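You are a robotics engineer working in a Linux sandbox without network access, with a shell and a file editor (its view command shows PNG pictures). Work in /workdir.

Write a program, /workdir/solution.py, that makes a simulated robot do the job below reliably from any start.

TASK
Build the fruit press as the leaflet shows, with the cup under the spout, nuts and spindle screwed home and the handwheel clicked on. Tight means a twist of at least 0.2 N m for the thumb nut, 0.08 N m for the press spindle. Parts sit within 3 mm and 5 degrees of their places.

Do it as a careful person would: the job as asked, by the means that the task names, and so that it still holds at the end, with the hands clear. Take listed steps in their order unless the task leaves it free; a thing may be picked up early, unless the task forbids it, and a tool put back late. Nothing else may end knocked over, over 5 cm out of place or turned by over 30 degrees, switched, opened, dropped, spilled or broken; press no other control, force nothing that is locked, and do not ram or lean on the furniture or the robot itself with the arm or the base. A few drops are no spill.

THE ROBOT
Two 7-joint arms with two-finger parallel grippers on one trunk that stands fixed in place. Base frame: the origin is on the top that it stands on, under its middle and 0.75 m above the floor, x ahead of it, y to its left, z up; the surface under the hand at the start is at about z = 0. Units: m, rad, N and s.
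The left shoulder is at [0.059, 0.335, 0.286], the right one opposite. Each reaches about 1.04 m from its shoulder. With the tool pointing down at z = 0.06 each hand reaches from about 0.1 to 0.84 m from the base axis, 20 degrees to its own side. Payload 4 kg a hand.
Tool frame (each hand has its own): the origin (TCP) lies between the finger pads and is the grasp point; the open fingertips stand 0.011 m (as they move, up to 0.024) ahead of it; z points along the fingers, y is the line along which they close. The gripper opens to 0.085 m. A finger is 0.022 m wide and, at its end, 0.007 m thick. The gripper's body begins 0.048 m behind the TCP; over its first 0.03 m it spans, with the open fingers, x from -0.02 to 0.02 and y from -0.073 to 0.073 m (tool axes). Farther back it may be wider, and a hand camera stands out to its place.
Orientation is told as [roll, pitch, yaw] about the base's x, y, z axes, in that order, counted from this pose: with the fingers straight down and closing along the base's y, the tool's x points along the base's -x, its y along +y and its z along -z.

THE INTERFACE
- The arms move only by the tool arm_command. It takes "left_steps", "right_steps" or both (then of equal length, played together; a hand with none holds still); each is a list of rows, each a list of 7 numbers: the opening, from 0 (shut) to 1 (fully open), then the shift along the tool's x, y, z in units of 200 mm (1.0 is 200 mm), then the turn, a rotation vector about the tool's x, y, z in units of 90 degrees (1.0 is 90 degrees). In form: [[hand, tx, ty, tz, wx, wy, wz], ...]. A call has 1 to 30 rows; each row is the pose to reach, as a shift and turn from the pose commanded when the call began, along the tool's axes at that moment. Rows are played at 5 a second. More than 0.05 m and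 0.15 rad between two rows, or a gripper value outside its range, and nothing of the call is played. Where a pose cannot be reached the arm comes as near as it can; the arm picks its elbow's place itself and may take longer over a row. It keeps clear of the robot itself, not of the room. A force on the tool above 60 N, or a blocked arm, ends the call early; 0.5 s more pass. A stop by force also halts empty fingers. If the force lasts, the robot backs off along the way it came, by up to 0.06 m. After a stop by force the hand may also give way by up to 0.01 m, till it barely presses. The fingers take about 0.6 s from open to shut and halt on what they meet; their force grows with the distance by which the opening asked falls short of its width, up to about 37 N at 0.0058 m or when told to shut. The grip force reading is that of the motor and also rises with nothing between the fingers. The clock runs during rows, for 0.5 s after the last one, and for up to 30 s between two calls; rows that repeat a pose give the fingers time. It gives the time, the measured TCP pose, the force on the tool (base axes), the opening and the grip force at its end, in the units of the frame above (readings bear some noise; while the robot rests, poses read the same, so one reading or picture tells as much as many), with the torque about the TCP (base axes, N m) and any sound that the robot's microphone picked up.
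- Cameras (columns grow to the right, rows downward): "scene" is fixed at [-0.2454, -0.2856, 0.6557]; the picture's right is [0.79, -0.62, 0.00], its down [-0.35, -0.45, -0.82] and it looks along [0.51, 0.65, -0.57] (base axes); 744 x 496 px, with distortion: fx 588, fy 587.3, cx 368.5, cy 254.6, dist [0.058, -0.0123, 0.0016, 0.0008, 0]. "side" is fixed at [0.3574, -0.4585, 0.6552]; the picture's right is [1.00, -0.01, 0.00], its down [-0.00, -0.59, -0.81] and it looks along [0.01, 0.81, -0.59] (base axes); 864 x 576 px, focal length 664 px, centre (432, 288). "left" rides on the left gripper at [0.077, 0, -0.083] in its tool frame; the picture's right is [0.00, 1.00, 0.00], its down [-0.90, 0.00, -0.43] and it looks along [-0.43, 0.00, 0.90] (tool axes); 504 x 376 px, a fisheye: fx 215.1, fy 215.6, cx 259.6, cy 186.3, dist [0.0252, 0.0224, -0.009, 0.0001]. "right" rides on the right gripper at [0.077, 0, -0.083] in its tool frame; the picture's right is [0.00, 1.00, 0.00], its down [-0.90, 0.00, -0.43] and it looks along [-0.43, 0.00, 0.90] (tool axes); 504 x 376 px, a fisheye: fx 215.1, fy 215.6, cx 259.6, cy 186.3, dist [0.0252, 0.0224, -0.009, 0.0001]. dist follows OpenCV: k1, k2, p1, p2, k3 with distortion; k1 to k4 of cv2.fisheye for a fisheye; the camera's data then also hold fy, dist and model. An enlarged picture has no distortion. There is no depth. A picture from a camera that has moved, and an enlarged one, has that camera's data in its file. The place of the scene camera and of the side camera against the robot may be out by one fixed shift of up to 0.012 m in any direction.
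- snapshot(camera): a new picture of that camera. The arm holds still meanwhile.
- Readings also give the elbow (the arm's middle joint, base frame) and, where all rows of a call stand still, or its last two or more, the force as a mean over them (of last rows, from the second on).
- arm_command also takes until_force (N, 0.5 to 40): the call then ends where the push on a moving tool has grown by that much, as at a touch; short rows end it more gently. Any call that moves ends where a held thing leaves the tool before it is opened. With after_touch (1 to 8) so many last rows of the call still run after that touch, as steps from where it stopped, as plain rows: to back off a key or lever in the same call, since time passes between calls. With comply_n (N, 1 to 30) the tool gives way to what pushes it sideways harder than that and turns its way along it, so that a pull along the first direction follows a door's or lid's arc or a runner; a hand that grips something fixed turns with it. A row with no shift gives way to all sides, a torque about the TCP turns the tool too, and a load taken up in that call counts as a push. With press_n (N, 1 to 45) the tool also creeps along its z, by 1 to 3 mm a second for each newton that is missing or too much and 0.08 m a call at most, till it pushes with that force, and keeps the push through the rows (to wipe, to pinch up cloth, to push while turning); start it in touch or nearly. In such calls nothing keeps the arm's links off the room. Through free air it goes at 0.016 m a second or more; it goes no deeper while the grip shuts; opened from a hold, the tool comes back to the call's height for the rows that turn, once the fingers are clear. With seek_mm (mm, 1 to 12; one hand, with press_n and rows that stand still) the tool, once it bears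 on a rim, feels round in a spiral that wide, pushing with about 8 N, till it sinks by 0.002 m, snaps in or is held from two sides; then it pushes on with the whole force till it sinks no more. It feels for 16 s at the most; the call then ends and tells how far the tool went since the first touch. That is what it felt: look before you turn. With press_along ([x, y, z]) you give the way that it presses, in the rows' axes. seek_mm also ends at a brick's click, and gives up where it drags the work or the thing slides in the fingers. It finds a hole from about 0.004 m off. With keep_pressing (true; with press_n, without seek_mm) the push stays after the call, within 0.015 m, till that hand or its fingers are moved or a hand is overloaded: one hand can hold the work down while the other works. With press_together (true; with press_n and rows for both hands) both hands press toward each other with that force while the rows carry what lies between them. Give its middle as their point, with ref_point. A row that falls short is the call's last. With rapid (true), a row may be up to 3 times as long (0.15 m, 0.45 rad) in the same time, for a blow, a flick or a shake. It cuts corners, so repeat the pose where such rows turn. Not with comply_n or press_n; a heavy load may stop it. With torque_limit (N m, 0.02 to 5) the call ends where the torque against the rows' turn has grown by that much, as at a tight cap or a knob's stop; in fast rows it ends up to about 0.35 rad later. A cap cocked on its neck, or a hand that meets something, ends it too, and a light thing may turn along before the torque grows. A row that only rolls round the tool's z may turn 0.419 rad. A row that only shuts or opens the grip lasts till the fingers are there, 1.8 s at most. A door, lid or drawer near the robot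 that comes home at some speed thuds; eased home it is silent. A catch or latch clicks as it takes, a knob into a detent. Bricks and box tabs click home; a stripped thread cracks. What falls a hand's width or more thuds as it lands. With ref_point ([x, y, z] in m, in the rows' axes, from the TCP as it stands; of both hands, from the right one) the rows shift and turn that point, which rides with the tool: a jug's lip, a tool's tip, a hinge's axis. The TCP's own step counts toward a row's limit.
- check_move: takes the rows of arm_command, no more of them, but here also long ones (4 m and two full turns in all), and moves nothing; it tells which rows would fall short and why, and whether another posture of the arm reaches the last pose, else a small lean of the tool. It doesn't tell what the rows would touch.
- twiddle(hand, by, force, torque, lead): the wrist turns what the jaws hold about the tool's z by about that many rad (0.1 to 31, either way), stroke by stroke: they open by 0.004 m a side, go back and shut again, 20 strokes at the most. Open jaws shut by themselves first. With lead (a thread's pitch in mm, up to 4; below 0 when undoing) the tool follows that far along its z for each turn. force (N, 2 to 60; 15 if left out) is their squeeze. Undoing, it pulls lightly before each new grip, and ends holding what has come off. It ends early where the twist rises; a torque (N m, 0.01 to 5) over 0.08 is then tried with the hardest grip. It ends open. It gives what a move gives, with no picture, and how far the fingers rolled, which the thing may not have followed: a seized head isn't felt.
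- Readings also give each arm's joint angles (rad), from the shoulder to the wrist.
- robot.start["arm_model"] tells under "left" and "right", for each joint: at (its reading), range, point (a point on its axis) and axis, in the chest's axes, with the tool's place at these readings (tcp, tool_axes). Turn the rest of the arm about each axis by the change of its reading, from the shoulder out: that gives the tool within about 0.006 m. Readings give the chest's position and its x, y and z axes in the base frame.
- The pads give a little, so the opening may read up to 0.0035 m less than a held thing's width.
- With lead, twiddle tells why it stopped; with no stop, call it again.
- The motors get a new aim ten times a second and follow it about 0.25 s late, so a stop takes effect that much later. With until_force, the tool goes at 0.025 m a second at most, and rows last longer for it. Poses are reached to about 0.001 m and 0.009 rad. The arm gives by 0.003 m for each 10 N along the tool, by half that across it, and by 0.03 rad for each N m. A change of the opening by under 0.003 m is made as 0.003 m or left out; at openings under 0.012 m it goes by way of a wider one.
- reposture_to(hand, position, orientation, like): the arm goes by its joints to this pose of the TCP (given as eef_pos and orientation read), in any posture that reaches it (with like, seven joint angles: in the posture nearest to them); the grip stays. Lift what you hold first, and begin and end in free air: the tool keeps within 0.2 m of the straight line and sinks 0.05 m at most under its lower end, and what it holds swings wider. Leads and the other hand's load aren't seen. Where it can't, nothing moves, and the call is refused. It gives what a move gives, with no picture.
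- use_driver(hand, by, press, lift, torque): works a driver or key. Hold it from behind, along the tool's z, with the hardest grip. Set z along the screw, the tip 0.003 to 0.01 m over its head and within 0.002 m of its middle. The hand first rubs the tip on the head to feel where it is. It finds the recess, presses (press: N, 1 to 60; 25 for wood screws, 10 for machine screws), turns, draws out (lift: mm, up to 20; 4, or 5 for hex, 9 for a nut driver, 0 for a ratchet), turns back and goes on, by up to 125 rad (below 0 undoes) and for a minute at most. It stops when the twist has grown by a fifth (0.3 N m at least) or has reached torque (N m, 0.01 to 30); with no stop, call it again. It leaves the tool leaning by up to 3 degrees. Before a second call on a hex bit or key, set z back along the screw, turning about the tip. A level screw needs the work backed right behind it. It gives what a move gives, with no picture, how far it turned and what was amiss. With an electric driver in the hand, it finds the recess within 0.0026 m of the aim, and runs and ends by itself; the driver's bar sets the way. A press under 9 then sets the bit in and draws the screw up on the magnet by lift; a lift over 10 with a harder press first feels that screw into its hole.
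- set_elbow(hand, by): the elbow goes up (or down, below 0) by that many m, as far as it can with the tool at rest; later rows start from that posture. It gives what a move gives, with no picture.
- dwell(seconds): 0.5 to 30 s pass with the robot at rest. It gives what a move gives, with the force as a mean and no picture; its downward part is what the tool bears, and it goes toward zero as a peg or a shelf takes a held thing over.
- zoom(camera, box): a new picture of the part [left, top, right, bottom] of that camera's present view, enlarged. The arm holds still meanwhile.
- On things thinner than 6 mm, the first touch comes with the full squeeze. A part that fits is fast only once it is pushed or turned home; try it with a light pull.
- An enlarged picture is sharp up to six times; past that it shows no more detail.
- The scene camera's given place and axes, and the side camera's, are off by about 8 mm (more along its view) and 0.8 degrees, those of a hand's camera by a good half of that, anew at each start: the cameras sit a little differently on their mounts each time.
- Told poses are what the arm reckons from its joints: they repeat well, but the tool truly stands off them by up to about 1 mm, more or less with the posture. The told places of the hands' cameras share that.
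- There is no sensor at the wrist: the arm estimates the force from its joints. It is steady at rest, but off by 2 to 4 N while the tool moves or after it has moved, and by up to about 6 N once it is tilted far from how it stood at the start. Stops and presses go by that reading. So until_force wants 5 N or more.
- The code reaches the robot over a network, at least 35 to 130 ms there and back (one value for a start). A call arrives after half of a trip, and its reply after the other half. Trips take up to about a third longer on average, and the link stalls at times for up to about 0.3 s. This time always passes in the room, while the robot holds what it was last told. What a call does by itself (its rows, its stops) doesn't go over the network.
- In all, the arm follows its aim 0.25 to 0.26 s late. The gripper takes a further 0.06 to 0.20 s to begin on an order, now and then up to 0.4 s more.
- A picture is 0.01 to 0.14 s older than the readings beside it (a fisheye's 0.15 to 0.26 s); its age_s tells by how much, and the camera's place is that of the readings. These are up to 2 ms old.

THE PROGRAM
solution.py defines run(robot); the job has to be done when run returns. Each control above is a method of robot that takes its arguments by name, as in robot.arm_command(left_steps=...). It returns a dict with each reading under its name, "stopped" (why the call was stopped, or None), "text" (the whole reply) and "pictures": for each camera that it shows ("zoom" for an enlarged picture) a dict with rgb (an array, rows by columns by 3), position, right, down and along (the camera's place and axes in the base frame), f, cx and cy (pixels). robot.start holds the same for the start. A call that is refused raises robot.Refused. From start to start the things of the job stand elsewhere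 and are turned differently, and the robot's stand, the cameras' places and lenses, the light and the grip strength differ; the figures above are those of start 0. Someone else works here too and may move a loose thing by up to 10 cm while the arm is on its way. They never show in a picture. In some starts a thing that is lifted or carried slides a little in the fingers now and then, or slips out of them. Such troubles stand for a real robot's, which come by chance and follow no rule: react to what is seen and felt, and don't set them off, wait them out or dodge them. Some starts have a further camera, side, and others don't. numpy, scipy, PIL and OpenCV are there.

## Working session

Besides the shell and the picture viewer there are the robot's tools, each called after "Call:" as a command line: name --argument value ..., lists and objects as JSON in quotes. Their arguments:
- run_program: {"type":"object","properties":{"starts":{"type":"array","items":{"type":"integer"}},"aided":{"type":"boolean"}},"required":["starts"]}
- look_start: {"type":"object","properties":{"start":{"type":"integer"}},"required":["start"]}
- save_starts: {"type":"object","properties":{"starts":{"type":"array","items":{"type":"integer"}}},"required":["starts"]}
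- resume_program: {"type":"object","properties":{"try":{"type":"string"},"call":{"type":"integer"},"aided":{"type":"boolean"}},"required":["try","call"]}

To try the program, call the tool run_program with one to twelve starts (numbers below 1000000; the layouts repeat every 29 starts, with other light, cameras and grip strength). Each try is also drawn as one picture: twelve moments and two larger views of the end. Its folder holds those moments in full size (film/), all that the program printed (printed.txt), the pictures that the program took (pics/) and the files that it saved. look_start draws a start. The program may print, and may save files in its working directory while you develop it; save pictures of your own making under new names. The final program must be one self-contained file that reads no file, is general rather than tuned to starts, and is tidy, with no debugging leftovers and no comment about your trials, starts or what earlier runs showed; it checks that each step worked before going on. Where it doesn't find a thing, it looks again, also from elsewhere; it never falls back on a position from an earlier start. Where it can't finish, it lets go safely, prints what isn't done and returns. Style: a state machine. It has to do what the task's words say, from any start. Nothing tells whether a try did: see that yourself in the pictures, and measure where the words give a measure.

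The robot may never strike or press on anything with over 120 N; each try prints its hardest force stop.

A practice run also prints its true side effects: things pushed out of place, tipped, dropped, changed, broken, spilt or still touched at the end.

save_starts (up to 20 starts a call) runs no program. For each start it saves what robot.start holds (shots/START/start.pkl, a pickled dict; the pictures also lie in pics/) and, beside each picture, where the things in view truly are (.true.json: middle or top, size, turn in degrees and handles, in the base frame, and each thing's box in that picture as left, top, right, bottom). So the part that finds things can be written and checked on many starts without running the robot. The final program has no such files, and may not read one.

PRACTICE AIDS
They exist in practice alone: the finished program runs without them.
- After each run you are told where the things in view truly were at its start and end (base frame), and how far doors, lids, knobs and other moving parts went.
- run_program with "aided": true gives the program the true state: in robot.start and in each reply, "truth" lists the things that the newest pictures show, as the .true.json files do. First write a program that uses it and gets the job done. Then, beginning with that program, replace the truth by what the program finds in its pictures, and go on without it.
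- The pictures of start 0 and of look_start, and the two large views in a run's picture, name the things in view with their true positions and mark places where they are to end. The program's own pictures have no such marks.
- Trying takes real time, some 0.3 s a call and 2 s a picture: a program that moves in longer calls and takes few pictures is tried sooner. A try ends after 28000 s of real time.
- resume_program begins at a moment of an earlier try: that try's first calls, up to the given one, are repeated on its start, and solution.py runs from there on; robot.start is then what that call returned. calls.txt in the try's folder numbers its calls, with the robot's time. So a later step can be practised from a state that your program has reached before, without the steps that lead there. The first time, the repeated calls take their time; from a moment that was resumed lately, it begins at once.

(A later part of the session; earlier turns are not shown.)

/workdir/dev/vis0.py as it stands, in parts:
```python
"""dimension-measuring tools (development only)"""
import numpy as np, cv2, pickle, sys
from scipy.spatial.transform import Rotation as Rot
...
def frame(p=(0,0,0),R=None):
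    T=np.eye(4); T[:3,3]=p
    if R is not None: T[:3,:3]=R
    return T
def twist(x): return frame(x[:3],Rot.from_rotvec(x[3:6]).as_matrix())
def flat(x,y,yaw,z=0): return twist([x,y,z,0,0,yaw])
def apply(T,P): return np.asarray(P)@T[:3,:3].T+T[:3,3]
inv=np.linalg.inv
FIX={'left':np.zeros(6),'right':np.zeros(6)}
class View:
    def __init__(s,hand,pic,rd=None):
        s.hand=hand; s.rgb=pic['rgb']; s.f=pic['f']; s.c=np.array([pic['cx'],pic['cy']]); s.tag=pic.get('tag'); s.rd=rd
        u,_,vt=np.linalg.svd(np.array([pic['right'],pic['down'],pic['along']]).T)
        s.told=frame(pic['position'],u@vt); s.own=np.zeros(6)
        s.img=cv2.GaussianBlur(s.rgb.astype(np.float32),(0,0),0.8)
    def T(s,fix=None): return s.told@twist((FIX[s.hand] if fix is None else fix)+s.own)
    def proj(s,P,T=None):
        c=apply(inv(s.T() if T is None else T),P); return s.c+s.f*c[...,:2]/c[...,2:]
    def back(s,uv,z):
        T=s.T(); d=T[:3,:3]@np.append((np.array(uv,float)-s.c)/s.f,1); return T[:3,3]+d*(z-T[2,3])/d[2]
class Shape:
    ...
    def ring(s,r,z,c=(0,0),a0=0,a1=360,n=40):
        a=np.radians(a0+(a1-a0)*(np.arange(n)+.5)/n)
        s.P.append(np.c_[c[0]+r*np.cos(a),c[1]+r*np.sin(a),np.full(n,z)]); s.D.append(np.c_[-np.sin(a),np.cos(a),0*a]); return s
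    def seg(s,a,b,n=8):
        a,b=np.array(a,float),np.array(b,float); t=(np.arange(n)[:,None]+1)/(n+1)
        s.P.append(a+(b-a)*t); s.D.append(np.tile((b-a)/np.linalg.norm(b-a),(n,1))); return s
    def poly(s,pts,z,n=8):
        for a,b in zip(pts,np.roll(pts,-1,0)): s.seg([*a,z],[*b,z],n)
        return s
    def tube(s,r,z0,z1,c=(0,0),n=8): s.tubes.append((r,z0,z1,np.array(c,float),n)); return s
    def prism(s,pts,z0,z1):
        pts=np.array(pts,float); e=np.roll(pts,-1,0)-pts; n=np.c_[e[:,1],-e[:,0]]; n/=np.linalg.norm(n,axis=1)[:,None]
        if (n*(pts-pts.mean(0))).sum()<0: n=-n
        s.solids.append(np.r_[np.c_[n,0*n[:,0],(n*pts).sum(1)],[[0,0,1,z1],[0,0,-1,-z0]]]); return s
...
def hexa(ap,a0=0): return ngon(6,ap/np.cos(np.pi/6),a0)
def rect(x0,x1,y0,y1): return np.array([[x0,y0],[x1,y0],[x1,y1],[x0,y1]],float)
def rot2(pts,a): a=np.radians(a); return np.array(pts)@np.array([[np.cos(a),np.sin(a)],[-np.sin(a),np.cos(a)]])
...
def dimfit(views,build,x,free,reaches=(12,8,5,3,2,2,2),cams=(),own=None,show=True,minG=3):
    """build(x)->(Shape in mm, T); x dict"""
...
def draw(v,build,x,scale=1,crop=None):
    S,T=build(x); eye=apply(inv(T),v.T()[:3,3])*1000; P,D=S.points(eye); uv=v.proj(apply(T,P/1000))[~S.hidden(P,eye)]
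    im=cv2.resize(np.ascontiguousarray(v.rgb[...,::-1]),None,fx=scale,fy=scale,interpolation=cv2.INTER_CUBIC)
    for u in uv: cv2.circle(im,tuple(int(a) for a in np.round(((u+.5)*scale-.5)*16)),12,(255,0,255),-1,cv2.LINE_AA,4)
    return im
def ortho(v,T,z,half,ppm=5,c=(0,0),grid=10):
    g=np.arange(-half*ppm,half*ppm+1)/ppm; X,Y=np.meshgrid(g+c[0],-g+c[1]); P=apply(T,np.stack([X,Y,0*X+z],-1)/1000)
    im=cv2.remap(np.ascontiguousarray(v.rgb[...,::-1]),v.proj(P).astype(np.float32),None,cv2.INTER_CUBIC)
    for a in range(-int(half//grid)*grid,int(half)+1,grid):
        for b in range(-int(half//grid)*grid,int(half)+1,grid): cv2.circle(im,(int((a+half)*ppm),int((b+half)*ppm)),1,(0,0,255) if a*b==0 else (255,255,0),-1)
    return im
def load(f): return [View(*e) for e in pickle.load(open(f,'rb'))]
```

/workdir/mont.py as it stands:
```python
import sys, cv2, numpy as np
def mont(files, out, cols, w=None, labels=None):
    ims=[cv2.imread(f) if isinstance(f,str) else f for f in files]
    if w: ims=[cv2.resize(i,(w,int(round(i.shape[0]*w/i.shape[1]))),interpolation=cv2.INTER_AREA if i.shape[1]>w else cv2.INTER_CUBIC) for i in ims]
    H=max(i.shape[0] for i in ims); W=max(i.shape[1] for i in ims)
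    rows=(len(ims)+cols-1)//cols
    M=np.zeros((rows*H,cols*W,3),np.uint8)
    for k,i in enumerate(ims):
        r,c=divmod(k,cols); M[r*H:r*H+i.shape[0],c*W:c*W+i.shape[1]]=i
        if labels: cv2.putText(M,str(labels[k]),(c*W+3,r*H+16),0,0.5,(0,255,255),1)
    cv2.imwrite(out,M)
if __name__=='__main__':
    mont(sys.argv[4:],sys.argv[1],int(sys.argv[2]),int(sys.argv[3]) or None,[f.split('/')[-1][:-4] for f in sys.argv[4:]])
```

View /workdir/tmp/m.png

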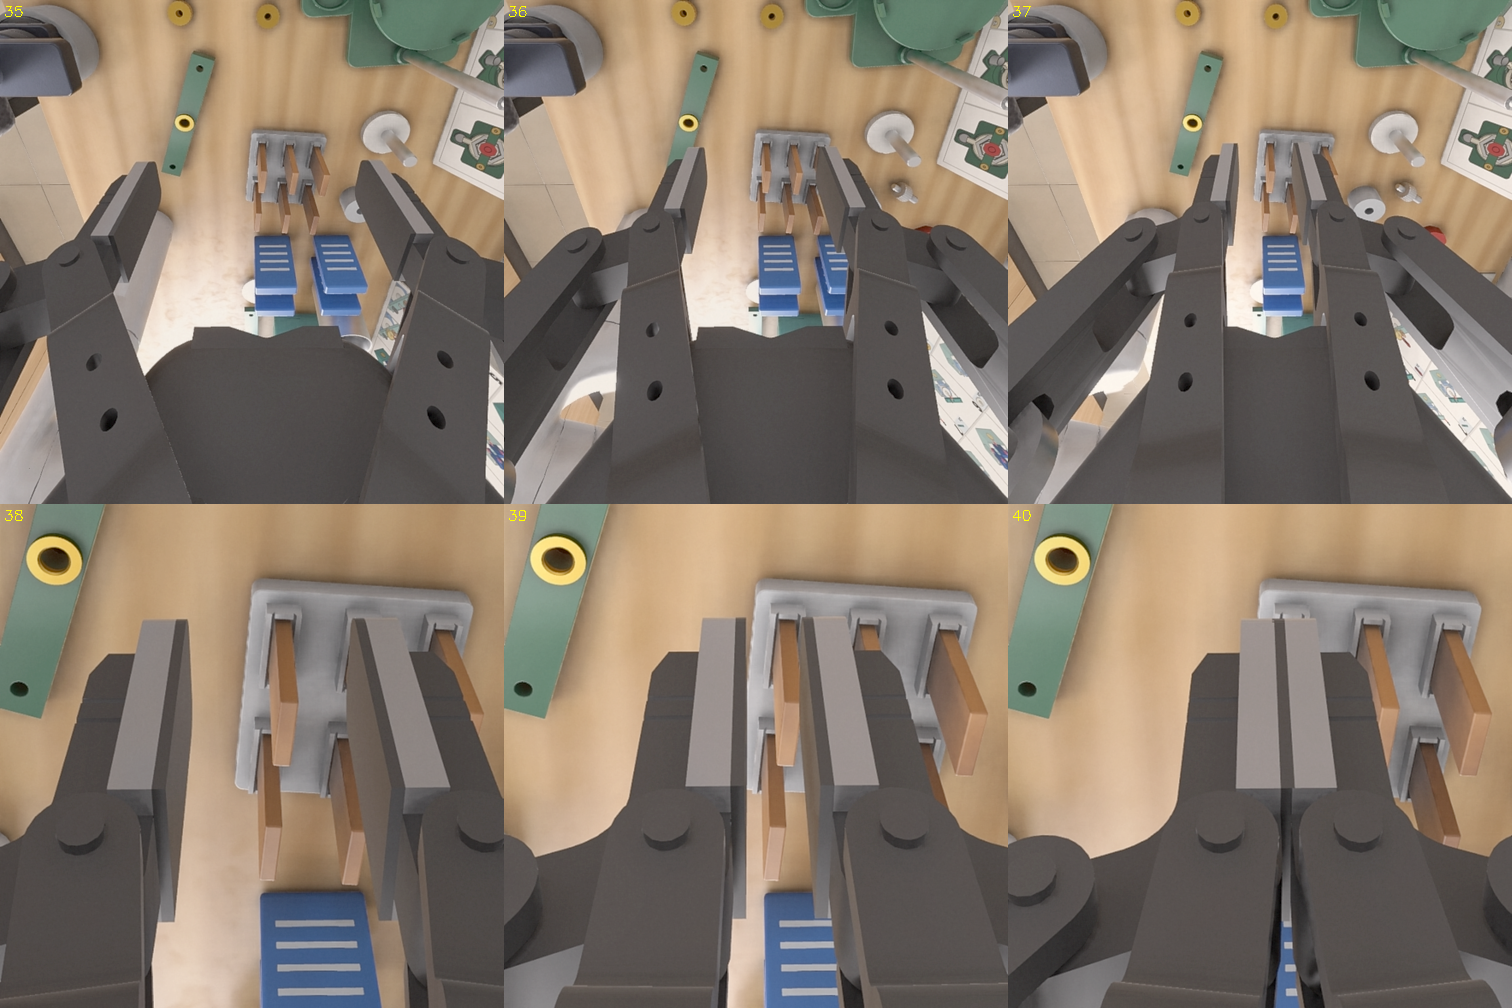

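```bash
cd /workdir/dev; cat > ba.py <<'EOF'
from vis0 import *
from scipy.optimize import least_squares
L=pickle.load(open('/workdir/runs/008_start5/ex4.pkl','rb'))
out={}
for hand in ('left','right'):
    V=[View(*e) for e in L if e[0]==hand and e[1].get('tag')=='leaf']
    # mount check
    v=V[0]; R=Rot.from_euler('xyz',v.rd[hand+'_orientation']).as_matrix()@np.diag([-1,1,-1.])
    M=np.mean([inv(frame(v.rd[hand+'_eef_pos'],Rot.from_euler('xyz',v.rd[hand+'_orientation']).as_matrix()@np.diag([-1,1,-1.])))@v.told for v in V],0); print(np.round(M,5).tolist())
    sift=cv2.SIFT_create(); F=[sift.detectAndCompute(cv2.cvtColor(v.rgb,cv2.COLOR_RGB2GRAY),None) for v in V]
    X=[]
    for i in range(len(V)):
        for j in range(i):
            m=[a for a,b in cv2.BFMatcher().knnMatch(F[i][1],F[j][1],k=2) if a.distance<0.7*b.distance]
            if len(m)<20: continue
            a=np.float32([F[i][0][k.queryIdx].pt for k in m]); b=np.float32([F[j][0][k.trainIdx].pt for k in m])
            H,ok=cv2.findHomography(a,b,cv2.RANSAC,1.5); ok=ok[:,0]>0
            if ok.sum()<15: continue
            Pm=lambda v: np.array([[v.f,0,v.c[0]],[0,v.f,v.c[1]],[0,0,1]])@inv(v.told)[:3]
            h=cv2.triangulatePoints(Pm(V[i]),Pm(V[j]),a[ok].T,b[ok].T)
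            if np.linalg.norm(V[i].told[:3,3]-V[j].told[:3,3])>0.1: X.append((h[:3]/h[3]).T)
    X=np.concatenate(X); X=X[(X[:,0]>0.5)&(X[:,0]<0.8)&(X[:,2]>0)&(X[:,2]<0.35)]
    c=np.median(X,0); n=np.linalg.svd(X-c,full_matrices=False)[2][2]; n*=np.sign(n[2]); print('plane',c,n,len(X))
    ey=np.cross(n,[1,0,0]); ey/=np.linalg.norm(ey); Tp0=frame(c,np.c_[np.cross(ey,n),ey,n])
    z=np.zeros(9); own=np.zeros((len(V),6)); ppm=1500; N=640
    for it in range(4):
        Tp=Tp0@twist([0,0,z[6],z[7],z[8],0]); g=(np.arange(N)-N/2)/ppm; G=np.stack([*np.meshgrid(g,g),np.zeros((N,N))],-1)
        O=[];Mk=[]
        for v,o in zip(V,own):
            uv=v.proj(apply(Tp,G),v.T(z[:6]+o)).astype(np.float32); O.append(cv2.remap(cv2.cvtColor(v.rgb,cv2.COLOR_RGB2GRAY),uv,None,cv2.INTER_CUBIC)); Mk.append(cv2.erode(((uv>2)&(uv<501)).all(-1).astype(np.uint8),np.ones((31,31))))
        med=np.nanmedian(np.where(np.array(Mk)>0,np.array([o/np.percentile(o[m>0],90) for o,m in zip(O,Mk)]),np.nan),0); ref=np.nan_to_num(med*200).clip(0,255).astype(np.uint8)
        if it==0: ref=O[0]
        W=apply(Tp,G); mask=((np.sum(Mk,0)>=5)&(W[...,2]>0.02)&(W[...,2]<0.25)&(abs(W[...,1]-0.06)<0.16)).astype(np.uint8)
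        pts=cv2.goodFeaturesToTrack(ref,250,0.02,10,mask=cv2.erode(mask,np.ones((15,15))),blockSize=7)[:,0].astype(int); obs=[]
        r=14 if it<1 else 5
        for k,(v,o) in enumerate(zip(V,own)):
            for j,(a,b) in enumerate(pts):
                if not Mk[k][b,a] or min(a,b)<30 or max(a,b)>N-31: continue
                s=cv2.matchTemplate(O[k][b-12-r:b+13+r,a-12-r:a+13+r],ref[b-12:b+13,a-12:a+13],cv2.TM_CCOEFF_NORMED); _,mx,_,(u,w)=cv2.minMaxLoc(s)
                if mx<0.85 or min(u,w)==0 or max(u,w)==2*r: continue
                du=0.5*(s[w,u-1]-s[w,u+1])/(s[w,u-1]-2*mx+s[w,u+1]); dw=0.5*(s[w-1,u]-s[w+1,u])/(s[w-1,u]-2*mx+s[w+1,u])
                obs.append((k,j,*v.proj(apply(Tp,np.array([(a+u+du-r-N/2)/ppm,(b+w+dw-r-N/2)/ppm,0])),v.T(z[:6]+o))))
        obs=np.array(obs); K=obs[:,0].astype(int); Jx=obs[:,1].astype(int)
        def res(y,useown):
            Tp=Tp0@twist([0,0,y[6],y[7],y[8],0]); ow=y[9:].reshape(-1,6) if useown else 0*own; Q=np.zeros((len(obs),2))
            for k,v in enumerate(V):
                T=inv(Tp)@v.T(y[:6]+ow[k]); m=K==k; d=np.c_[(obs[m,2:]-v.c)/v.f,np.ones(m.sum())]@T[:3,:3].T; Q[m]=T[:2,3]-d[:,:2]*T[2,3]/d[:,2:]
            mean=np.c_[np.bincount(Jx,Q[:,0]),np.bincount(Jx,Q[:,1])]/np.maximum(np.bincount(Jx),1)[:,None]
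            return np.r_[(Q-mean[Jx]).ravel()/0.0002,(ow/[4e-4,4e-4,4e-4,5e-4,5e-4,5e-4]).ravel()*2]
        s0=least_squares(res,z,args=(False,),loss='soft_l1',x_scale=1e-3)
        s=least_squares(res,np.r_[s0.x,own.ravel()],args=(True,),loss='soft_l1',x_scale=1e-3,max_nfev=15)
        z=s.x[:9]; own=s.x[9:].reshape(-1,6)
        print(hand,it,len(obs),'rigid',s0.x[:6]*1000,'%.3f mm'%(np.median(abs(s0.fun))*.2),'| own',z[:6]*1000,'%.3f mm'%(np.median(abs(s.fun))*.2))
    for v,o in zip(V,own): print('   ',v.told[:3,:3]@o[:3]*1000,v.told[:3,:3]@o[3:]*1000)
    out[hand]=z[:6]; cv2.imwrite(f'../tmp/ref_{hand}.png',ref); print(Tp)
pickle.dump(out,open('fix5.pkl','wb'))
EOF
time python3 ba.py 2>&1 | grep -v Warn
```

```text
  med=np.nanmedian(np.where(np.array(Mk)>0,np.array([o/np.percentile(o[m>0],90) for o,m in zip(O,Mk)]),np.nan),0); ref=np.nan_to_num(med*200).clip(0,255).astype(np.uint8)
[[-0.00014, -0.90268, -0.43031, 0.07669], [1.0, -7e-05, -0.00018, 3e-05], [0.00013, -0.43031, 0.90268, -0.08226], [0.0, 0.0, 0.0, 1.0]]
plane [0.604 0.056 0.111] [-0.867 -0.009  0.498] 6988
left 0 1913 rigid [ 3.217  0.272 10.427 -3.88  -1.351  1.74 ] 0.166 mm | own [ 3.236  0.518  8.577 -3.267 -1.336  3.935] 0.028 mm
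left 1 2100 rigid [ 3.246  0.177 10.62  -4.107 -1.41   2.504] 0.167 mm | own [ 3.246  0.515  7.906 -3.292 -1.338  4.043] 0.009 mm
left 2 2088 rigid [ 3.244  0.173 10.543 -4.119 -1.401  2.481] 0.168 mm | own [ 3.255  0.512  7.878 -3.3   -1.356  4.086] 0.009 mm
left 3 2062 rigid [ 3.247  0.173 10.527 -4.118 -1.406  2.481] 0.169 mm | own [ 3.259  0.511  7.869 -3.302 -1.364  4.087] 0.009 mm
    [ 0.177 -0.154 -0.03 ] [-0.277 -0.175  0.313]
    [ 0.132  0.135 -0.355] [-0.119 -0.199  0.131]
    [-0.349 -0.027 -0.042] [ 0.285  0.236 -0.336]
    [0.227 0.181 0.004] [-0.024  0.024  0.551]
    [-0.166 -0.062  0.205] [ 0.088  0.082 -0.143]
    [-0.147  0.019  0.039] [ 0.143  0.036 -0.226]
    [ 0.32  -0.543  0.312] [ 0.128 -0.261 -0.511]
    [ 0.104  0.005 -0.173] [ 0.151 -0.137 -0.072]
    [0.08  0.106 0.01 ] [ 0.001 -0.077  0.012]
    [-0.1   -0.135  0.274] [-0.422  0.087 -0.083]
    [-0.093  0.057 -0.17 ] [-0.14   0.118  0.315]
    [-0.509  0.063 -0.204] [-0.176  0.228  0.034]
    [ 0.589  0.088 -0.089] [ 0.217 -0.18  -0.101]
[[ 0.498  0.008 -0.867  0.599]
 [-0.016  1.    -0.     0.056]
 [ 0.867  0.014  0.498  0.114]
 [ 0.     0.     0.     1.   ]]
[[-0.00045, -0.90268, -0.43031, 0.0768], [1.0, -0.00048, -3e-05, -1e-05], [-0.00018, -0.43031, 0.90268, -0.08276], [0.0, 0.0, 0.0, 1.0]]
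plane [0.596 0.046 0.124] [-0.869  0.004  0.494] 8735
right 0 2230 rigid [-3.383 -1.507 -2.521 -0.548  2.271 -7.879] 0.187 mm | own [-3.142 -1.913  0.839 -0.916  1.757  3.695] 0.030 mm
right 1 2202 rigid [-3.309 -1.472 -2.956 -0.474  2.089 -6.901] 0.180 mm | own [-3.086 -1.842 -0.375 -0.893  1.611  3.892] 0.012 mm
right 2 2281 rigid [-3.306 -1.444 -2.78  -0.412  2.091 -6.891] 0.182 mm | own [-3.066 -1.843 -0.355 -0.882  1.569  3.994] 0.011 mm
right 3 2302 rigid [-3.312 -1.454 -2.861 -0.436  2.102 -7.015] 0.182 mm | own [-3.062 -1.841 -0.377 -0.881  1.559  4.007] 0.011 mm
    [ 0.08   0.135 -0.048] [-0.065 -0.224  0.206]
    [0.798 0.438 0.381] [-0.799 -0.679 -0.426]
    [0.21  0.265 0.127] [ 0.019 -0.091 -0.122]
    [ 0.212 -0.335 -0.221] [-0.382 -0.034  0.259]
    [-0.092 -0.045  0.127] [0.184 0.338 0.006]
    [-0.005 -0.084  0.124] [-0.042  0.104  0.162]
    [-0.32  -0.161 -0.223] [-0.284  0.589  0.106]
    [-0.16  -0.043  0.08 ] [ 0.028  0.176 -0.057]
    [0.311 0.26  0.5  ] [ 0.413 -0.316 -0.342]
    [-0.017  0.003  0.034] [ 0.023 -0.24   0.096]
    [-0.063 -0.015 -0.105] [ 0.284 -0.07  -0.549]
    [-0.101 -0.065 -0.339] [ 0.185  0.399 -0.074]
    [-0.477  0.003 -0.056] [ 0.464  0.164 -0.422]
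[[ 0.503 -0.003 -0.864  0.601]
 [ 0.007  1.     0.     0.046]
 [ 0.864 -0.006  0.503  0.121]
 [ 0.     0.     0.     1.   ]]
real	0m36.410s
user	0m46.336s
sys	0m2.441s
```

```bash
cd /workdir/dev; cat > c1.py <<'EOF'
from vis0 import *
for f in ('/workdir/runs/008_start5/ex4.pkl','/workdir/runs/007_start5/ex3.pkl'):
  L=pickle.load(open(f,'rb')); last=None
  for h,p,rd in L[:48]:
    if last==rd[h+'_eef_pos']: continue
    last=rd[h+'_eef_pos']
    v=View(h,p,rd); Rm=np.array([[0,-0.90268,-0.43031],[1,0,0],[0,-0.43031,0.90268]]); R=v.told[:3,:3]@Rm.T
    Rr=Rot.from_euler('xyz',rd[h+'_orientation']).as_matrix()@np.diag([-1,1,-1.])
    print(h[0],np.round((v.told[:3,3]-R@[0.0768,0,-0.0825]-last)*1000,2),np.round(Rot.from_matrix(R@Rr.T).as_rotvec()*1000,1),np.round(last,2))
EOF
python3 c1.py | awk 'NR%2==0'
```

```text
l [ 0.   -1.22 -0.17] [ 0.8 -0.1  0.2] [ 0.47 -0.04  0.36]
l [-0.21 -1.12 -0.22] [ 0.6 -0.1  0.1] [ 0.52 -0.    0.48]
l [-0.09 -1.02 -0.34] [0.8 0.4 1.3] [0.45 0.06 0.36]
l [-0.13 -1.01 -0.38] [ 1.   1.1 -0.8] [0.43 0.1  0.36]
l [-0.38 -0.9  -0.44] [1.4 0.8 0.8] [0.46 0.14 0.41]
l [-0.02 -1.18 -0.51] [ 0.8 -0.1  0.8] [0.34 0.18 0.36]
l [ 0.09 -0.95 -0.16] [0.6 0.8 0.9] [ 0.25 -0.    0.27]
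l [ 0.11 -0.95 -0.26] [0.6 0.7 0.8] [ 0.25 -0.    0.27]
r [-0.01  0.32  0.16] [ 0.6  0.8 -0.5] [ 0.44 -0.13  0.37]
r [-0.37  0.63  0.11] [ 0.   1.2 -0.7] [0.42 0.08 0.36]
r [-0.21  0.71  0.05] [ 1.3 -0.3 -0.7] [0.45 0.06 0.36]
r [-0.34  0.61  0.14] [0.7 1.3 0.6] [0.43 0.1  0.36]
r [-0.4   0.59  0.25] [ 0.7 -0.2 -0.5] [0.46 0.15 0.41]
r [0.03 0.36 0.26] [ 0.4  0.5 -0.5] [0.34 0.18 0.36]
r [0.1  0.28 0.24] [ 0.3 -0.   0.9] [ 0.25 -0.    0.27]
r [0.1  0.28 0.24] [ 0.4 -0.   0.9] [ 0.25 -0.    0.27]
l [-0.04 -1.14 -0.17] [ 0.6  1.2 -0.5] [ 0.4  -0.01  0.31]
l [-0.01 -1.25 -0.3 ] [ 0.5 -0.4 -0.1] [0.37 0.07 0.34]
l [ 0.   -1.21 -0.49] [-0.1 -0.2 -0.3] [0.4  0.19 0.37]
l [ 0.23 -1.09 -0.79] [0.4 2.  0.8] [0.12 0.18 0.3 ]
l [ 0.01 -1.13 -0.47] [ 1.  -0.2  0. ] [0.44 0.37 0.28]
l [ 0.25 -1.41 -0.48] [0.6 1.4 1.5] [0.33 0.09 0.28]
r [-0.05  0.84  0.26] [ 0.5 -0.2  0.1] [0.31 0.07 0.31]
r [0.03 0.32 0.13] [ 0.1  1.2 -0.5] [0.34 0.13 0.31]
r [-0.07  0.37  0.36] [0.3 0.9 0.9] [0.43 0.09 0.34]
r [0.33 0.27 0.43] [0.7 0.9 0.1] [ 0.46 -0.    0.33]
r [0.   0.54 0.44] [-1.   0.5  0.3] [ 0.3  -0.17  0.25]
r [0.42 0.53 0.28] [ 0.   1.5 -0.1] [ 0.48 -0.2   0.26]
r [-0.01  0.38  0.37] [ 0.9 -0.1  0.3] [ 0.3  -0.2   0.26]
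r [0.09 0.18 0.17] [ 1.3  0.1 -0.6] [ 0.49 -0.28  0.26]
r [0.21 0.52 0.22] [ 0.2  0.8 -0.3] [ 0.49 -0.32  0.26]
```

```bash
cd /workdir/dev; python3 - <<'EOF'
s=open('vis0.py').read()
s=s.replace("        s.img=cv2","""        mode=os.environ.get('MODE','c')
        if rd is not None and mode!='a':
            R=s.told[:3,:3]@MOUNT[:3,:3].T if mode=='c' else Rot.from_euler('xyz',rd[hand+'_orientation']).as_matrix()@np.diag([-1,1,-1.])
            s.tool=frame(rd[hand+'_eef_pos'],R); s.told=s.tool@MOUNT
        s.img=cv2""").replace("import numpy as np,","import os, numpy as np,").replace("class View:","MOUNT=frame([0.0768,0,-0.0825],np.array([[0,-0.90268,-0.43031],[1,0,0],[0,-0.43031,0.90268]]))\nclass View:")
open('vis0.py','w').write(s)
EOF
for m in b c; do MODE=$m python3 ba.py 2>&1 | grep -E '^(left|right) 3'; done
```

```text
left 3 2130 rigid [ 3.994  1.077  6.573 -2.333 -3.172  4.07 ] 0.152 mm | own [ 3.243  0.682  7.033 -3.283 -1.495  3.515] 0.010 mm
right 3 2250 rigid [ -3.825  -1.286  -5.416  -0.571   3.095 -14.535] 0.271 mm | own [-3.172 -1.654 -1.489 -0.822  1.666  3.699] 0.013 mm
left 3 2117 rigid [ 2.937  0.379  7.695 -3.885 -0.76  -1.321] 0.181 mm | own [ 3.211  0.673  7.79  -3.324 -1.368  4.302] 0.009 mm
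right 3 2214 rigid [-3.357 -1.237 -4.965 -0.338  2.05  -6.877] 0.206 mm | own [-3.106 -1.676 -1.165 -0.899  1.554  4.212] 0.011 mm
```

```bash
cd /workdir/dev; cat > f1.py <<'EOF'
from vis0 import *
FIX['left']=np.array([3.24,0.6,7.8,-3.3,-1.36,4.15])/1000; FIX['right']=np.array([-3.09,-1.75,-0.8,-0.89,1.56,4.1])/1000
L=pickle.load(open('/workdir/runs/008_start5/ex4.pkl','rb'))
V=[View(*e) for e in L if e[1].get('tag')=='fing']
def pad(x,v):
    S=Shape(); g=x['g']/2
    for s in (1,-1):
        y=lambda d:x['y']+s*(g+d); w=x['w']; z1=x['z']; z0=z1-x['l']
        S.seg([w,y(x['a']),z0],[w,y(x['a']),z1],14).seg([w,y(x['t']),z0],[w,y(x['t']),z1],14).seg([w,y(1),z1],[w,y(7),z1],4).seg([w,y(1),z0],[w,y(7),z0],4)
    return S,v.tool
if __name__=='__main__':
  ims=[]
  for v in V:
    g=v.rd[v.hand+'_finger_gap']*1000
    z=np.interp(g,[0,8,25,51,85],[24,24,23.5,20.5,11])
    x=dict(g=g,y=0,w=11,z=z,l=37.5,a=1,t=7.3)
    x=dimfit([v],lambda x:pad(x,v),x,['y','z'],reaches=(10,8,6),show=False)
    print(v.hand,g,round(v.f),end=' ')
    x=dimfit([v],lambda x:pad(x,v),x,['y','z','l','a','t'],reaches=(4,3,2,2))
    ims.append(draw(v,lambda x:pad(x,v),x))
  mont([ims[i] for i in (0,5,11)],'../tmp/m.png',3)
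EOF
python3 f1.py
cat > m3.py <<'EOF'
from m2 import *
FIX['left']=np.array([3.24,0.6,7.8,-3.3,-1.36,4.15])/1000; FIX['right']=np.array([-3.09,-1.75,-0.8,-0.89,1.56,4.1])/1000
for h in ('left','right'):
    x=dict(x=437,y=73.5,yaw=183,a=100,b=70,t=130,w=33,h=10,h0=1,R=69,H=58,H0=54,pr=7,py=83,pz=168,sr=4,cr=25,ci=22,cz=15,cx=96,tr=3,tz=201)
    SV=[v for v in V if v.tag in('stand','postR') and v.hand==h]
    x=dimfit(SV,stand,x,['x','y','yaw'],reaches=(6,4),show=False)
    x=dimfit(SV,stand,x,list(x),reaches=(3,3,2,2,2,2),own=20)
    print(np.std([v.own[:3] for v in SV],0)*1000)
EOF
MODE=a python3 m3.py; MODE=c python3 m3.py
```

```text
left 85.1 270 {'y': -0.24, 'z': 8.85, 'l': 34.69, 'a': 1.51, 't': 6.54} med 0.06 px 71 {}
left 51.1 270 {'y': -0.13, 'z': 18.25, 'l': 34.05, 'a': 1.59, 't': 6.63} med 0.05 px 72 {}
left 25.2 270 {'y': -0.07, 'z': 21.35, 'l': 33.99, 'a': 1.6, 't': 6.63} med 0.03 px 72 {}
left 25.2 796 {'y': -0.76, 'z': 24.55, 'l': 37.34, 'a': 0.81, 't': 7.36} med 0.06 px 51 {}
left 8.8 270 {'y': -0.93, 'z': 21.7, 'l': 33.96, 'a': 0.63, 't': 7.41} med 0.06 px 63 {}
left 8.8 796 {'y': -0.91, 'z': 25.18, 'l': 37.51, 'a': 0.56, 't': 7.46} med 0.07 px 49 {}
left 0.0 270 {'y': 0.02, 'z': 24.85, 'l': 37.45, 'a': 0.77, 't': 5.65} med 0.19 px 64 {}
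left 0.0 796 {'y': -0.1, 'z': 24.82, 'l': 37.5, 'a': 0.79, 't': 7.84} med 0.07 px 34 {}
right 85.1 270 {'y': 0.08, 'z': 12.85, 'l': 40.87, 'a': 2.17, 't': 7.33} med 0.08 px 65 {}
right 51.1 270 {'y': 0.02, 'z': 16.57, 'l': 34.6, 'a': 1.98, 't': 7.13} med 0.05 px 71 {}
right 25.2 270 {'y': -0.0, 'z': 19.42, 'l': 34.25, 'a': 1.77, 't': 6.92} med 0.04 px 70 {}
right 25.2 796 {'y': -0.72, 'z': 22.77, 'l': 37.7, 'a': 0.98, 't': 7.68} med 0.06 px 50 {}
right 8.4 270 {'y': 0.84, 'z': 19.75, 'l': 34.19, 'a': 0.85, 't': 7.7} med 0.06 px 62 {}
right 8.4 796 {'y': 1.0, 'z': 22.89, 'l': 37.41, 'a': 0.8, 't': 7.72} med 0.09 px 56 {}
right 0.0 270 {'y': -0.09, 'z': 20.02, 'l': 34.86, 'a': 0.77, 't': 5.76} med 0.19 px 71 {}
right 0.0 796 {'y': 0.22, 'z': 23.31, 'l': 38.21, 'a': 0.8, 't': 6.95} med 0.07 px 42 {}
{'x': 438.42, 'y': 72.9, 'yaw': 183.24, 'a': 100.58, 'b': 70.57, 't': 130.36, 'w': 33.6, 'h': 9.58, 'h0': 9.23, 'R': 69.4, 'H': 57.43, 'H0': 57.43, 'pr': 6.96, 'py': 83.03, 'pz': 165.83, 'sr': 4.01, 'cr': 25.28, 'ci': 23.55, 'cz': 13.62, 'cx': 94.42, 'tr': 3.09, 'tz': 200.61} med 0.42 px 3558 {}
[0.222 0.137 0.173]
{'x': 436.51, 'y': 73.28, 'yaw': 183.32, 'a': 100.19, 'b': 70.38, 't': 130.78, 'w': 32.74, 'h': 12.14, 'h0': 2.01, 'R': 69.83, 'H': 57.81, 'H0': 57.8, 'pr': 6.99, 'py': 83.29, 'pz': 167.42, 'sr': 4.04, 'cr': 25.0, 'ci': 22.36, 'cz': 14.71, 'cx': 96.46, 'tr': 3.14, 'tz': 201.57} med 0.55 px 3701 {}
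[0.164 0.123 0.079]
{'x': 438.48, 'y': 73.99, 'yaw': 183.25, 'a': 100.46, 'b': 70.57, 't': 130.41, 'w': 33.56, 'h': 10.09, 'h0': 8.06, 'R': 69.41, 'H': 57.62, 'H0': 57.63, 'pr': 6.96, 'py': 83.03, 'pz': 166.25, 'sr': 3.99, 'cr': 25.41, 'ci': 23.04, 'cz': 12.55, 'cx': 95.22, 'tr': 3.09, 'tz': 200.92} med 0.41 px 3416 {}
[0.183 0.127 0.144]
{'x': 436.53, 'y': 72.81, 'yaw': 183.32, 'a': 100.16, 'b': 70.34, 't': 130.76, 'w': 32.72, 'h': 12.05, 'h0': 2.23, 'R': 69.79, 'H': 57.74, 'H0': 57.75, 'pr': 6.98, 'py': 83.28, 'pz': 167.08, 'sr': 3.98, 'cr': 25.04, 'ci': 22.35, 'cz': 14.64, 'cx': 96.4, 'tr': 3.14, 'tz': 201.41} med 0.54 px 3673 {}
[0.186 0.145 0.081]
```

View /workdir/tmp/m.png

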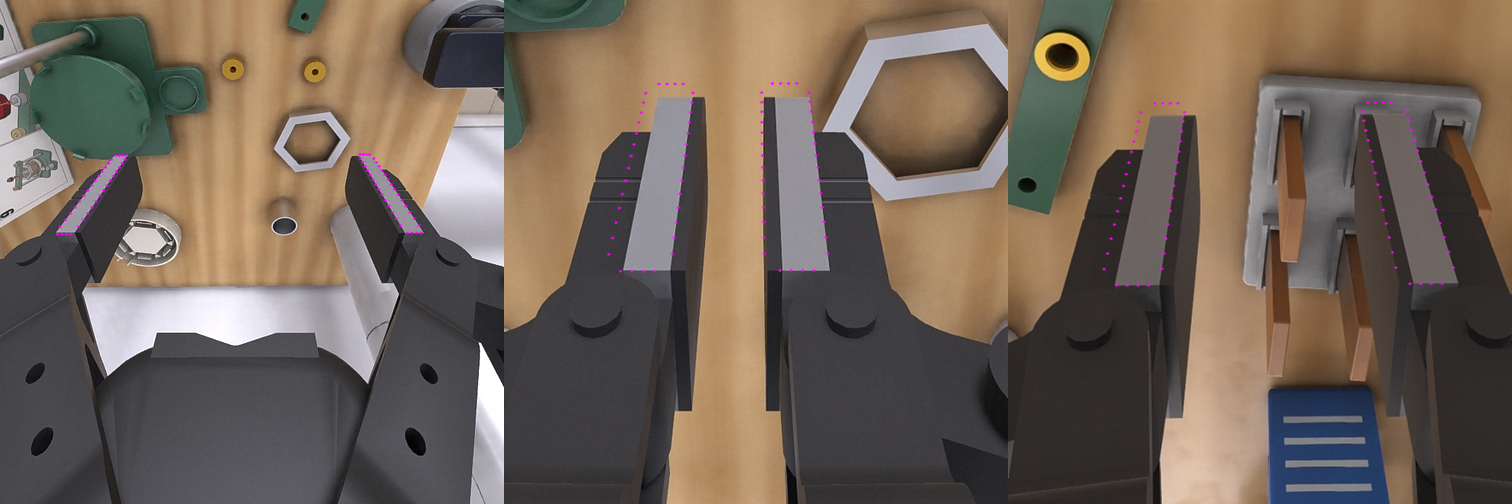

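```bash
cd /workdir/dev; cat > m4.py <<'EOF'
from vis0 import *
V=load('/workdir/runs/007_start5/ex3.pkl')
FIX['left']=np.array([3.24,0.73,7.53,-3.3,-1.36,4.15])/1000; FIX['right']=np.array([-3.09,-2.44,0.64,-0.89,1.56,4.1])/1000
def tagged(*t): return [v for v in V if v.tag in t]
def pose(x): return flat(x['x']/1000,x['y']/1000,np.radians(x.get('yaw',0)))
def pan(x):
    S=Shape()
    S.ring(x['R'],x['H'],a0=14,a1=346,n=80).ring(x['Ri'],x['H'],a0=14,a1=346,n=80).ring(x['R'],x['z0'],a0=20,a1=340,n=60).poly(hexa(x['ap']),x['hz'],10)
    for k in range(6):
        S.poly(rot2(rect(x['l0'],x['l1'],-x['lw'],x['lw']),30+60*k),x['lz'],3)
        S.poly(rot2([[x['t0'],0],[x['t1'],-x['tw']],[x['t1'],x['tw']]],60*k),x['tz'],3)
    for s in (1,-1): S.seg([64,s*x['so'],x['sz']],[x['sx'],s*x['so'],x['sz']]).seg([64,s*x['si'],x['sz']],[x['sx'],s*x['si'],x['sz']]).seg([x['sx'],s*x['si'],x['sz']],[x['sx'],s*x['so'],x['sz']],2)
    for k in range(1,24): S.prism(rot2(rect(x['Ri'],x['R']-.6,-8.2,8.2),15*k),0,x['H'])
    return S,pose(x)
if __name__=='__main__':
    x=dict(x=456.5,y=356,yaw=140+90,R=62,Ri=58,H=23,z0=0,ap=34,hz=18,l0=47,l1=50,lw=12,lz=18,t0=42,t1=50,tw=5,tz=18,so=11,si=9,sz=18,sx=87)
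    P=tagged('pan'); c=P[0].back((246,294),0.023); s=P[0].back((412,97),0.018); x.update(x=c[0]*1000,y=c[1]*1000,yaw=np.degrees(np.arctan2(*(s-c)[1::-1])))
    x=dimfit(P,pan,x,['x','y','yaw'],reaches=(6,4,3))
    x=dimfit(P,pan,x,list(x),reaches=(4,4,3,3,2,2,2),own=20)
    mont([ortho(P[0],pose(x),x['hz'],50,7,(42,0),5),draw(P[3],pan,x,1.4)],'../tmp/m.png',2)
EOF
python3 m4.py
```

```text
{'x': 439.76, 'y': 355.45, 'yaw': 49.9} med 0.98 px 1726 {}
{'x': 439.77, 'y': 355.53, 'yaw': 49.96, 'R': 62.03, 'Ri': 58.42, 'H': 22.74, 'z0': 0.8, 'ap': 33.64, 'hz': 15.77, 'l0': 48.19, 'l1': 48.19, 'lw': 12.08, 'lz': 17.71, 't0': 38.87, 't1': 48.62, 'tw': 6.14, 'tz': 15.27, 'so': 11.83, 'si': 9.04, 'sz': 13.47, 'sx': 85.86} med 0.10 px 1998 {}
```

View /workdir/tmp/m.png

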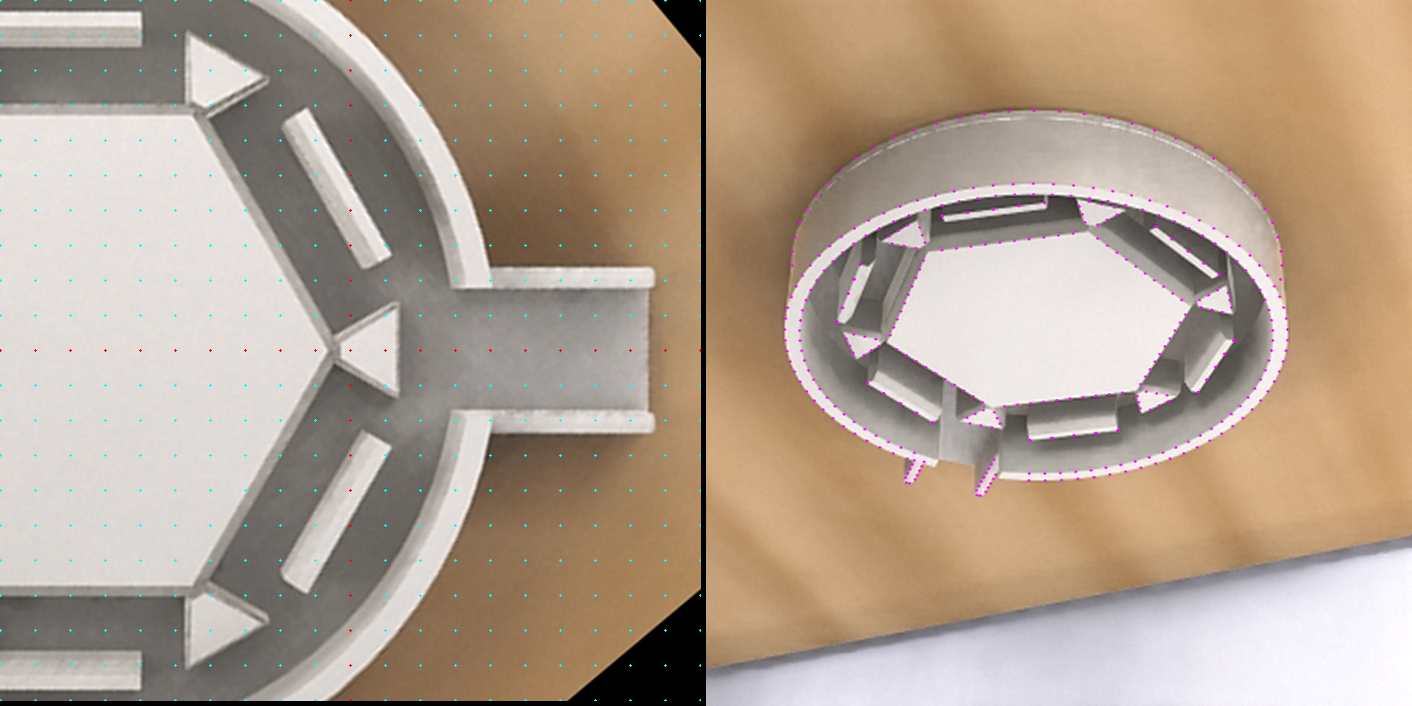

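```bash
cd /workdir/dev; cat > m5.py <<'EOF'
from m4 import *
ims=[]
def go(vs,b,x,first,skip=(),show=(0,),r0=(14,10,6,4)):
    x=dimfit(vs,b,x,first,reaches=r0,show=False)
    print(b.__name__,end=' '); x=dimfit(vs,b,x,[k for k in x if k not in skip],reaches=(5,4,3,3,2,2,2),own=20)
    for k in show: ims.append(draw(vs[k],b,x))
    return x
def hoop(x): return Shape().poly(hexa(x['o']),x['H']).poly(hexa(x['i']),x['H']).poly(hexa(x['o']),x['z0']).prism(hexa(x['o']),x['z0'],x['H']),pose(x)
best=min(((np.median([0]),a) for a in (0,)))
go(tagged('hoop'),hoop,dict(x=158,y=150,yaw=-81+30,o=48.5,i=36,H=16,z0=0),['x','y','yaw'],show=(2,))
def cup(x): return Shape().ring(x['R'],x['H']).ring(x['Ri'],x['H']).tube(x['R'],0,x['H']).cyl(x['R'],0,x['H']).ring(x['R'],x['z0']),pose(x)
go(tagged('cup'),cup,dict(x=194,y=294,R=21,Ri=18.5,H=39,z0=0),['x','y'],show=(2,))
def plunger(x): return Shape().ring(x['R'],x['H']).ring(x['R'],x['z0']).ring(x['rt'],x['T'],n=20).tube(x['r'],15,76).cyl(x['R'],x['z0'],x['H']).cyl(x['r'],0,77),pose(x)
go(tagged('plunger'),plunger,dict(x=447,y=-131,R=34,H=10,z0=2,r=8,rt=7.5,T=78),['x','y'],show=(4,))
def yoke(x):
    S=Shape().poly(rect(-x['l'],x['l'],-x['w'],x['w']),x['H'],16).poly(rect(-x['l'],x['l'],-x['w'],x['w']),x['z0'],16).prism(rect(-x['l'],x['l'],-x['w'],x['w']),x['z0'],x['H']).ring(x['R'],x['B']).ring(x['Ri'],x['B']).cyl(x['R'],0,x['B'])
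    for s in (1,-1): S.ring(x['hr'],x['H'],(s*x['hx'],0),n=14)
    return S,pose(x)
go(tagged('yoke','bush'),yoke,dict(x=154,y=-106,yaw=-109,l=99,w=15,H=16,z0=0,R=12,Ri=7,B=20,hr=4.5,hx=83),['x','y','yaw'],show=(2,3))
def nut(x): return Shape().ring(x['R'],x['H']).ring(x['Ri'],x['H'],n=20).tube(x['R'],0,x['H']).cyl(x['R'],0,x['H']).ring(x['R'],x['z0']),pose(x)
go(tagged('nut'),nut,dict(x=269,y=36,R=13.7,Ri=4.2,H=16,z0=0),['x','y'],show=(2,))
def holder(x): return Shape().ring(x['R'],x['H']).ring(x['Ri'],x['H'],n=20).tube(x['R'],0,x['H']).cyl(x['R'],0,x['H']).ring(x['R'],x['z0']),pose(x)
H=tagged('holder'); c=H[1].back((220,388),0.03)*1000; print(c)
go(H,holder,dict(x=c[0],y=c[1],R=23,Ri=7,H=30,z0=0),['x','y','H','R'],show=(4,),r0=(30,20,14,10,6))
def wheel(x):
    S=Shape(); a=np.linspace(0,2*np.pi,64,endpoint=False); r=x['R']+x['dr']*np.cos(8*a); pts=np.c_[r*np.cos(a),r*np.sin(a)]
    return S.poly(pts,x['H'],1).poly(pts,x['z0'],1).cyl(x['R']-1,0,x['H']).ring(x['r'],x['T']),pose(x)
go(tagged('wheel'),wheel,dict(x=560,y=-362,yaw=116,R=26,dr=1,H=15,z0=0,r=11,T=18),['x','y','yaw'],show=(4,))
def spindle(x):
    S=Shape().ring(x['R'],x['h0'],n=24).ring(x['R'],x['h1'],n=24).tube(x['R'],x['h0'],x['h1']).cyl(x['R'],x['h0'],x['h1']).tube(x['rt'],x['z0']+2,x['h0']).tube(x['rp'],x['h1'],x['z1']-3).cyl(x['rt'],x['z0'],x['h0']).cyl(x['rp'],x['h1'],x['z1']).ring(x['rt']-1.5,x['z0'],n=10).ring(x['rp']-1.5,x['z1'],n=10)
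    return S,pose(x)@twist([0,0,.014,0,np.pi/2,0])
for yaw in (-35+180,):
  go(tagged('spindle'),spindle,dict(x=493,y=-244,yaw=yaw,R=14,h0=-3,h1=13,z0=-27,z1=27,rt=5.5,rp=5),['x','y','yaw'],show=(0,4))
def rack(x):
    S=Shape().poly(rect(-x['a'],x['a'],-x['b'],x['b']),x['h'],14).prism(rect(-x['a'],x['a'],-x['b'],x['b']),0,x['h'])
    for i in (-1,1):
        for j in (-1,0,1):
            r=rect(-x['w'],x['w'],-x['t'],x['t'])+[i*x['dx'],j*x['dy']]; S.poly(r,x['H'],4).prism(r,10,x['H'])
            for c in r: S.seg([*c,35],[*c,80],5)
    return S,pose(x)
go(tagged('rack'),rack,dict(x=299,y=-197.5,yaw=-95,a=64,b=58,h=11,w=18,t=4,dx=36,dy=40,H=82),['x','y','yaw'],show=(1,3))
mont(ims,'../tmp/m.png',4,420)
EOF
python3 m5.py
```

```text
hoop {'x': 157.86, 'y': 149.03, 'yaw': -51.33, 'o': 48.49, 'i': 36.48, 'H': 16.15, 'z0': 0.29} med 0.13 px 352 {}
cup {'x': 193.76, 'y': 292.56, 'R': 20.99, 'Ri': 18.71, 'H': 38.44, 'z0': 0.3} med 0.13 px 346 {}
plunger {'x': 444.18, 'y': -131.61, 'R': 33.81, 'H': 12.17, 'z0': 2.15, 'r': 8.97, 'rt': 7.82, 'T': 78.12} med 0.27 px 462 {}
yoke {'x': 153.74, 'y': -107.14, 'yaw': -109.38, 'l': 98.77, 'w': 15.0, 'H': 16.3, 'z0': 1.09, 'R': 13.06, 'Ri': 6.75, 'B': 19.96, 'hr': 4.73, 'hx': 83.04} med 0.31 px 1209 {}
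nut {'x': 268.91, 'y': 34.84, 'R': 13.83, 'Ri': 4.22, 'H': 16.1, 'z0': 2.11} med 0.31 px 287 {}
[ 423.187 -264.525   30.   ]
holder {'x': 422.83, 'y': -265.36, 'R': 26.04, 'Ri': 7.42, 'H': 30.1, 'z0': 0.26} med 0.13 px 479 {}
wheel {'x': 558.08, 'y': -362.26, 'yaw': 116.53, 'R': 27.34, 'dr': -0.73, 'H': 13.91, 'z0': 0.01, 'r': 11.86, 'T': 16.15} med 0.30 px 667 {}
spindle {'x': 489.41, 'y': -243.11, 'yaw': 145.45, 'R': 13.89, 'h0': -1.39, 'h1': 13.29, 'z0': -28.15, 'z1': 26.23, 'rt': 4.95, 'rp': 4.92} med 0.58 px 419 {}
rack {'x': 297.91, 'y': -198.5, 'yaw': -94.76, 'a': 66.12, 'b': 55.98, 'h': 11.69, 'w': 17.83, 't': 3.78, 'dx': 35.97, 'dy': 40.06, 'H': 82.11} med 0.47 px 1137 {}
```

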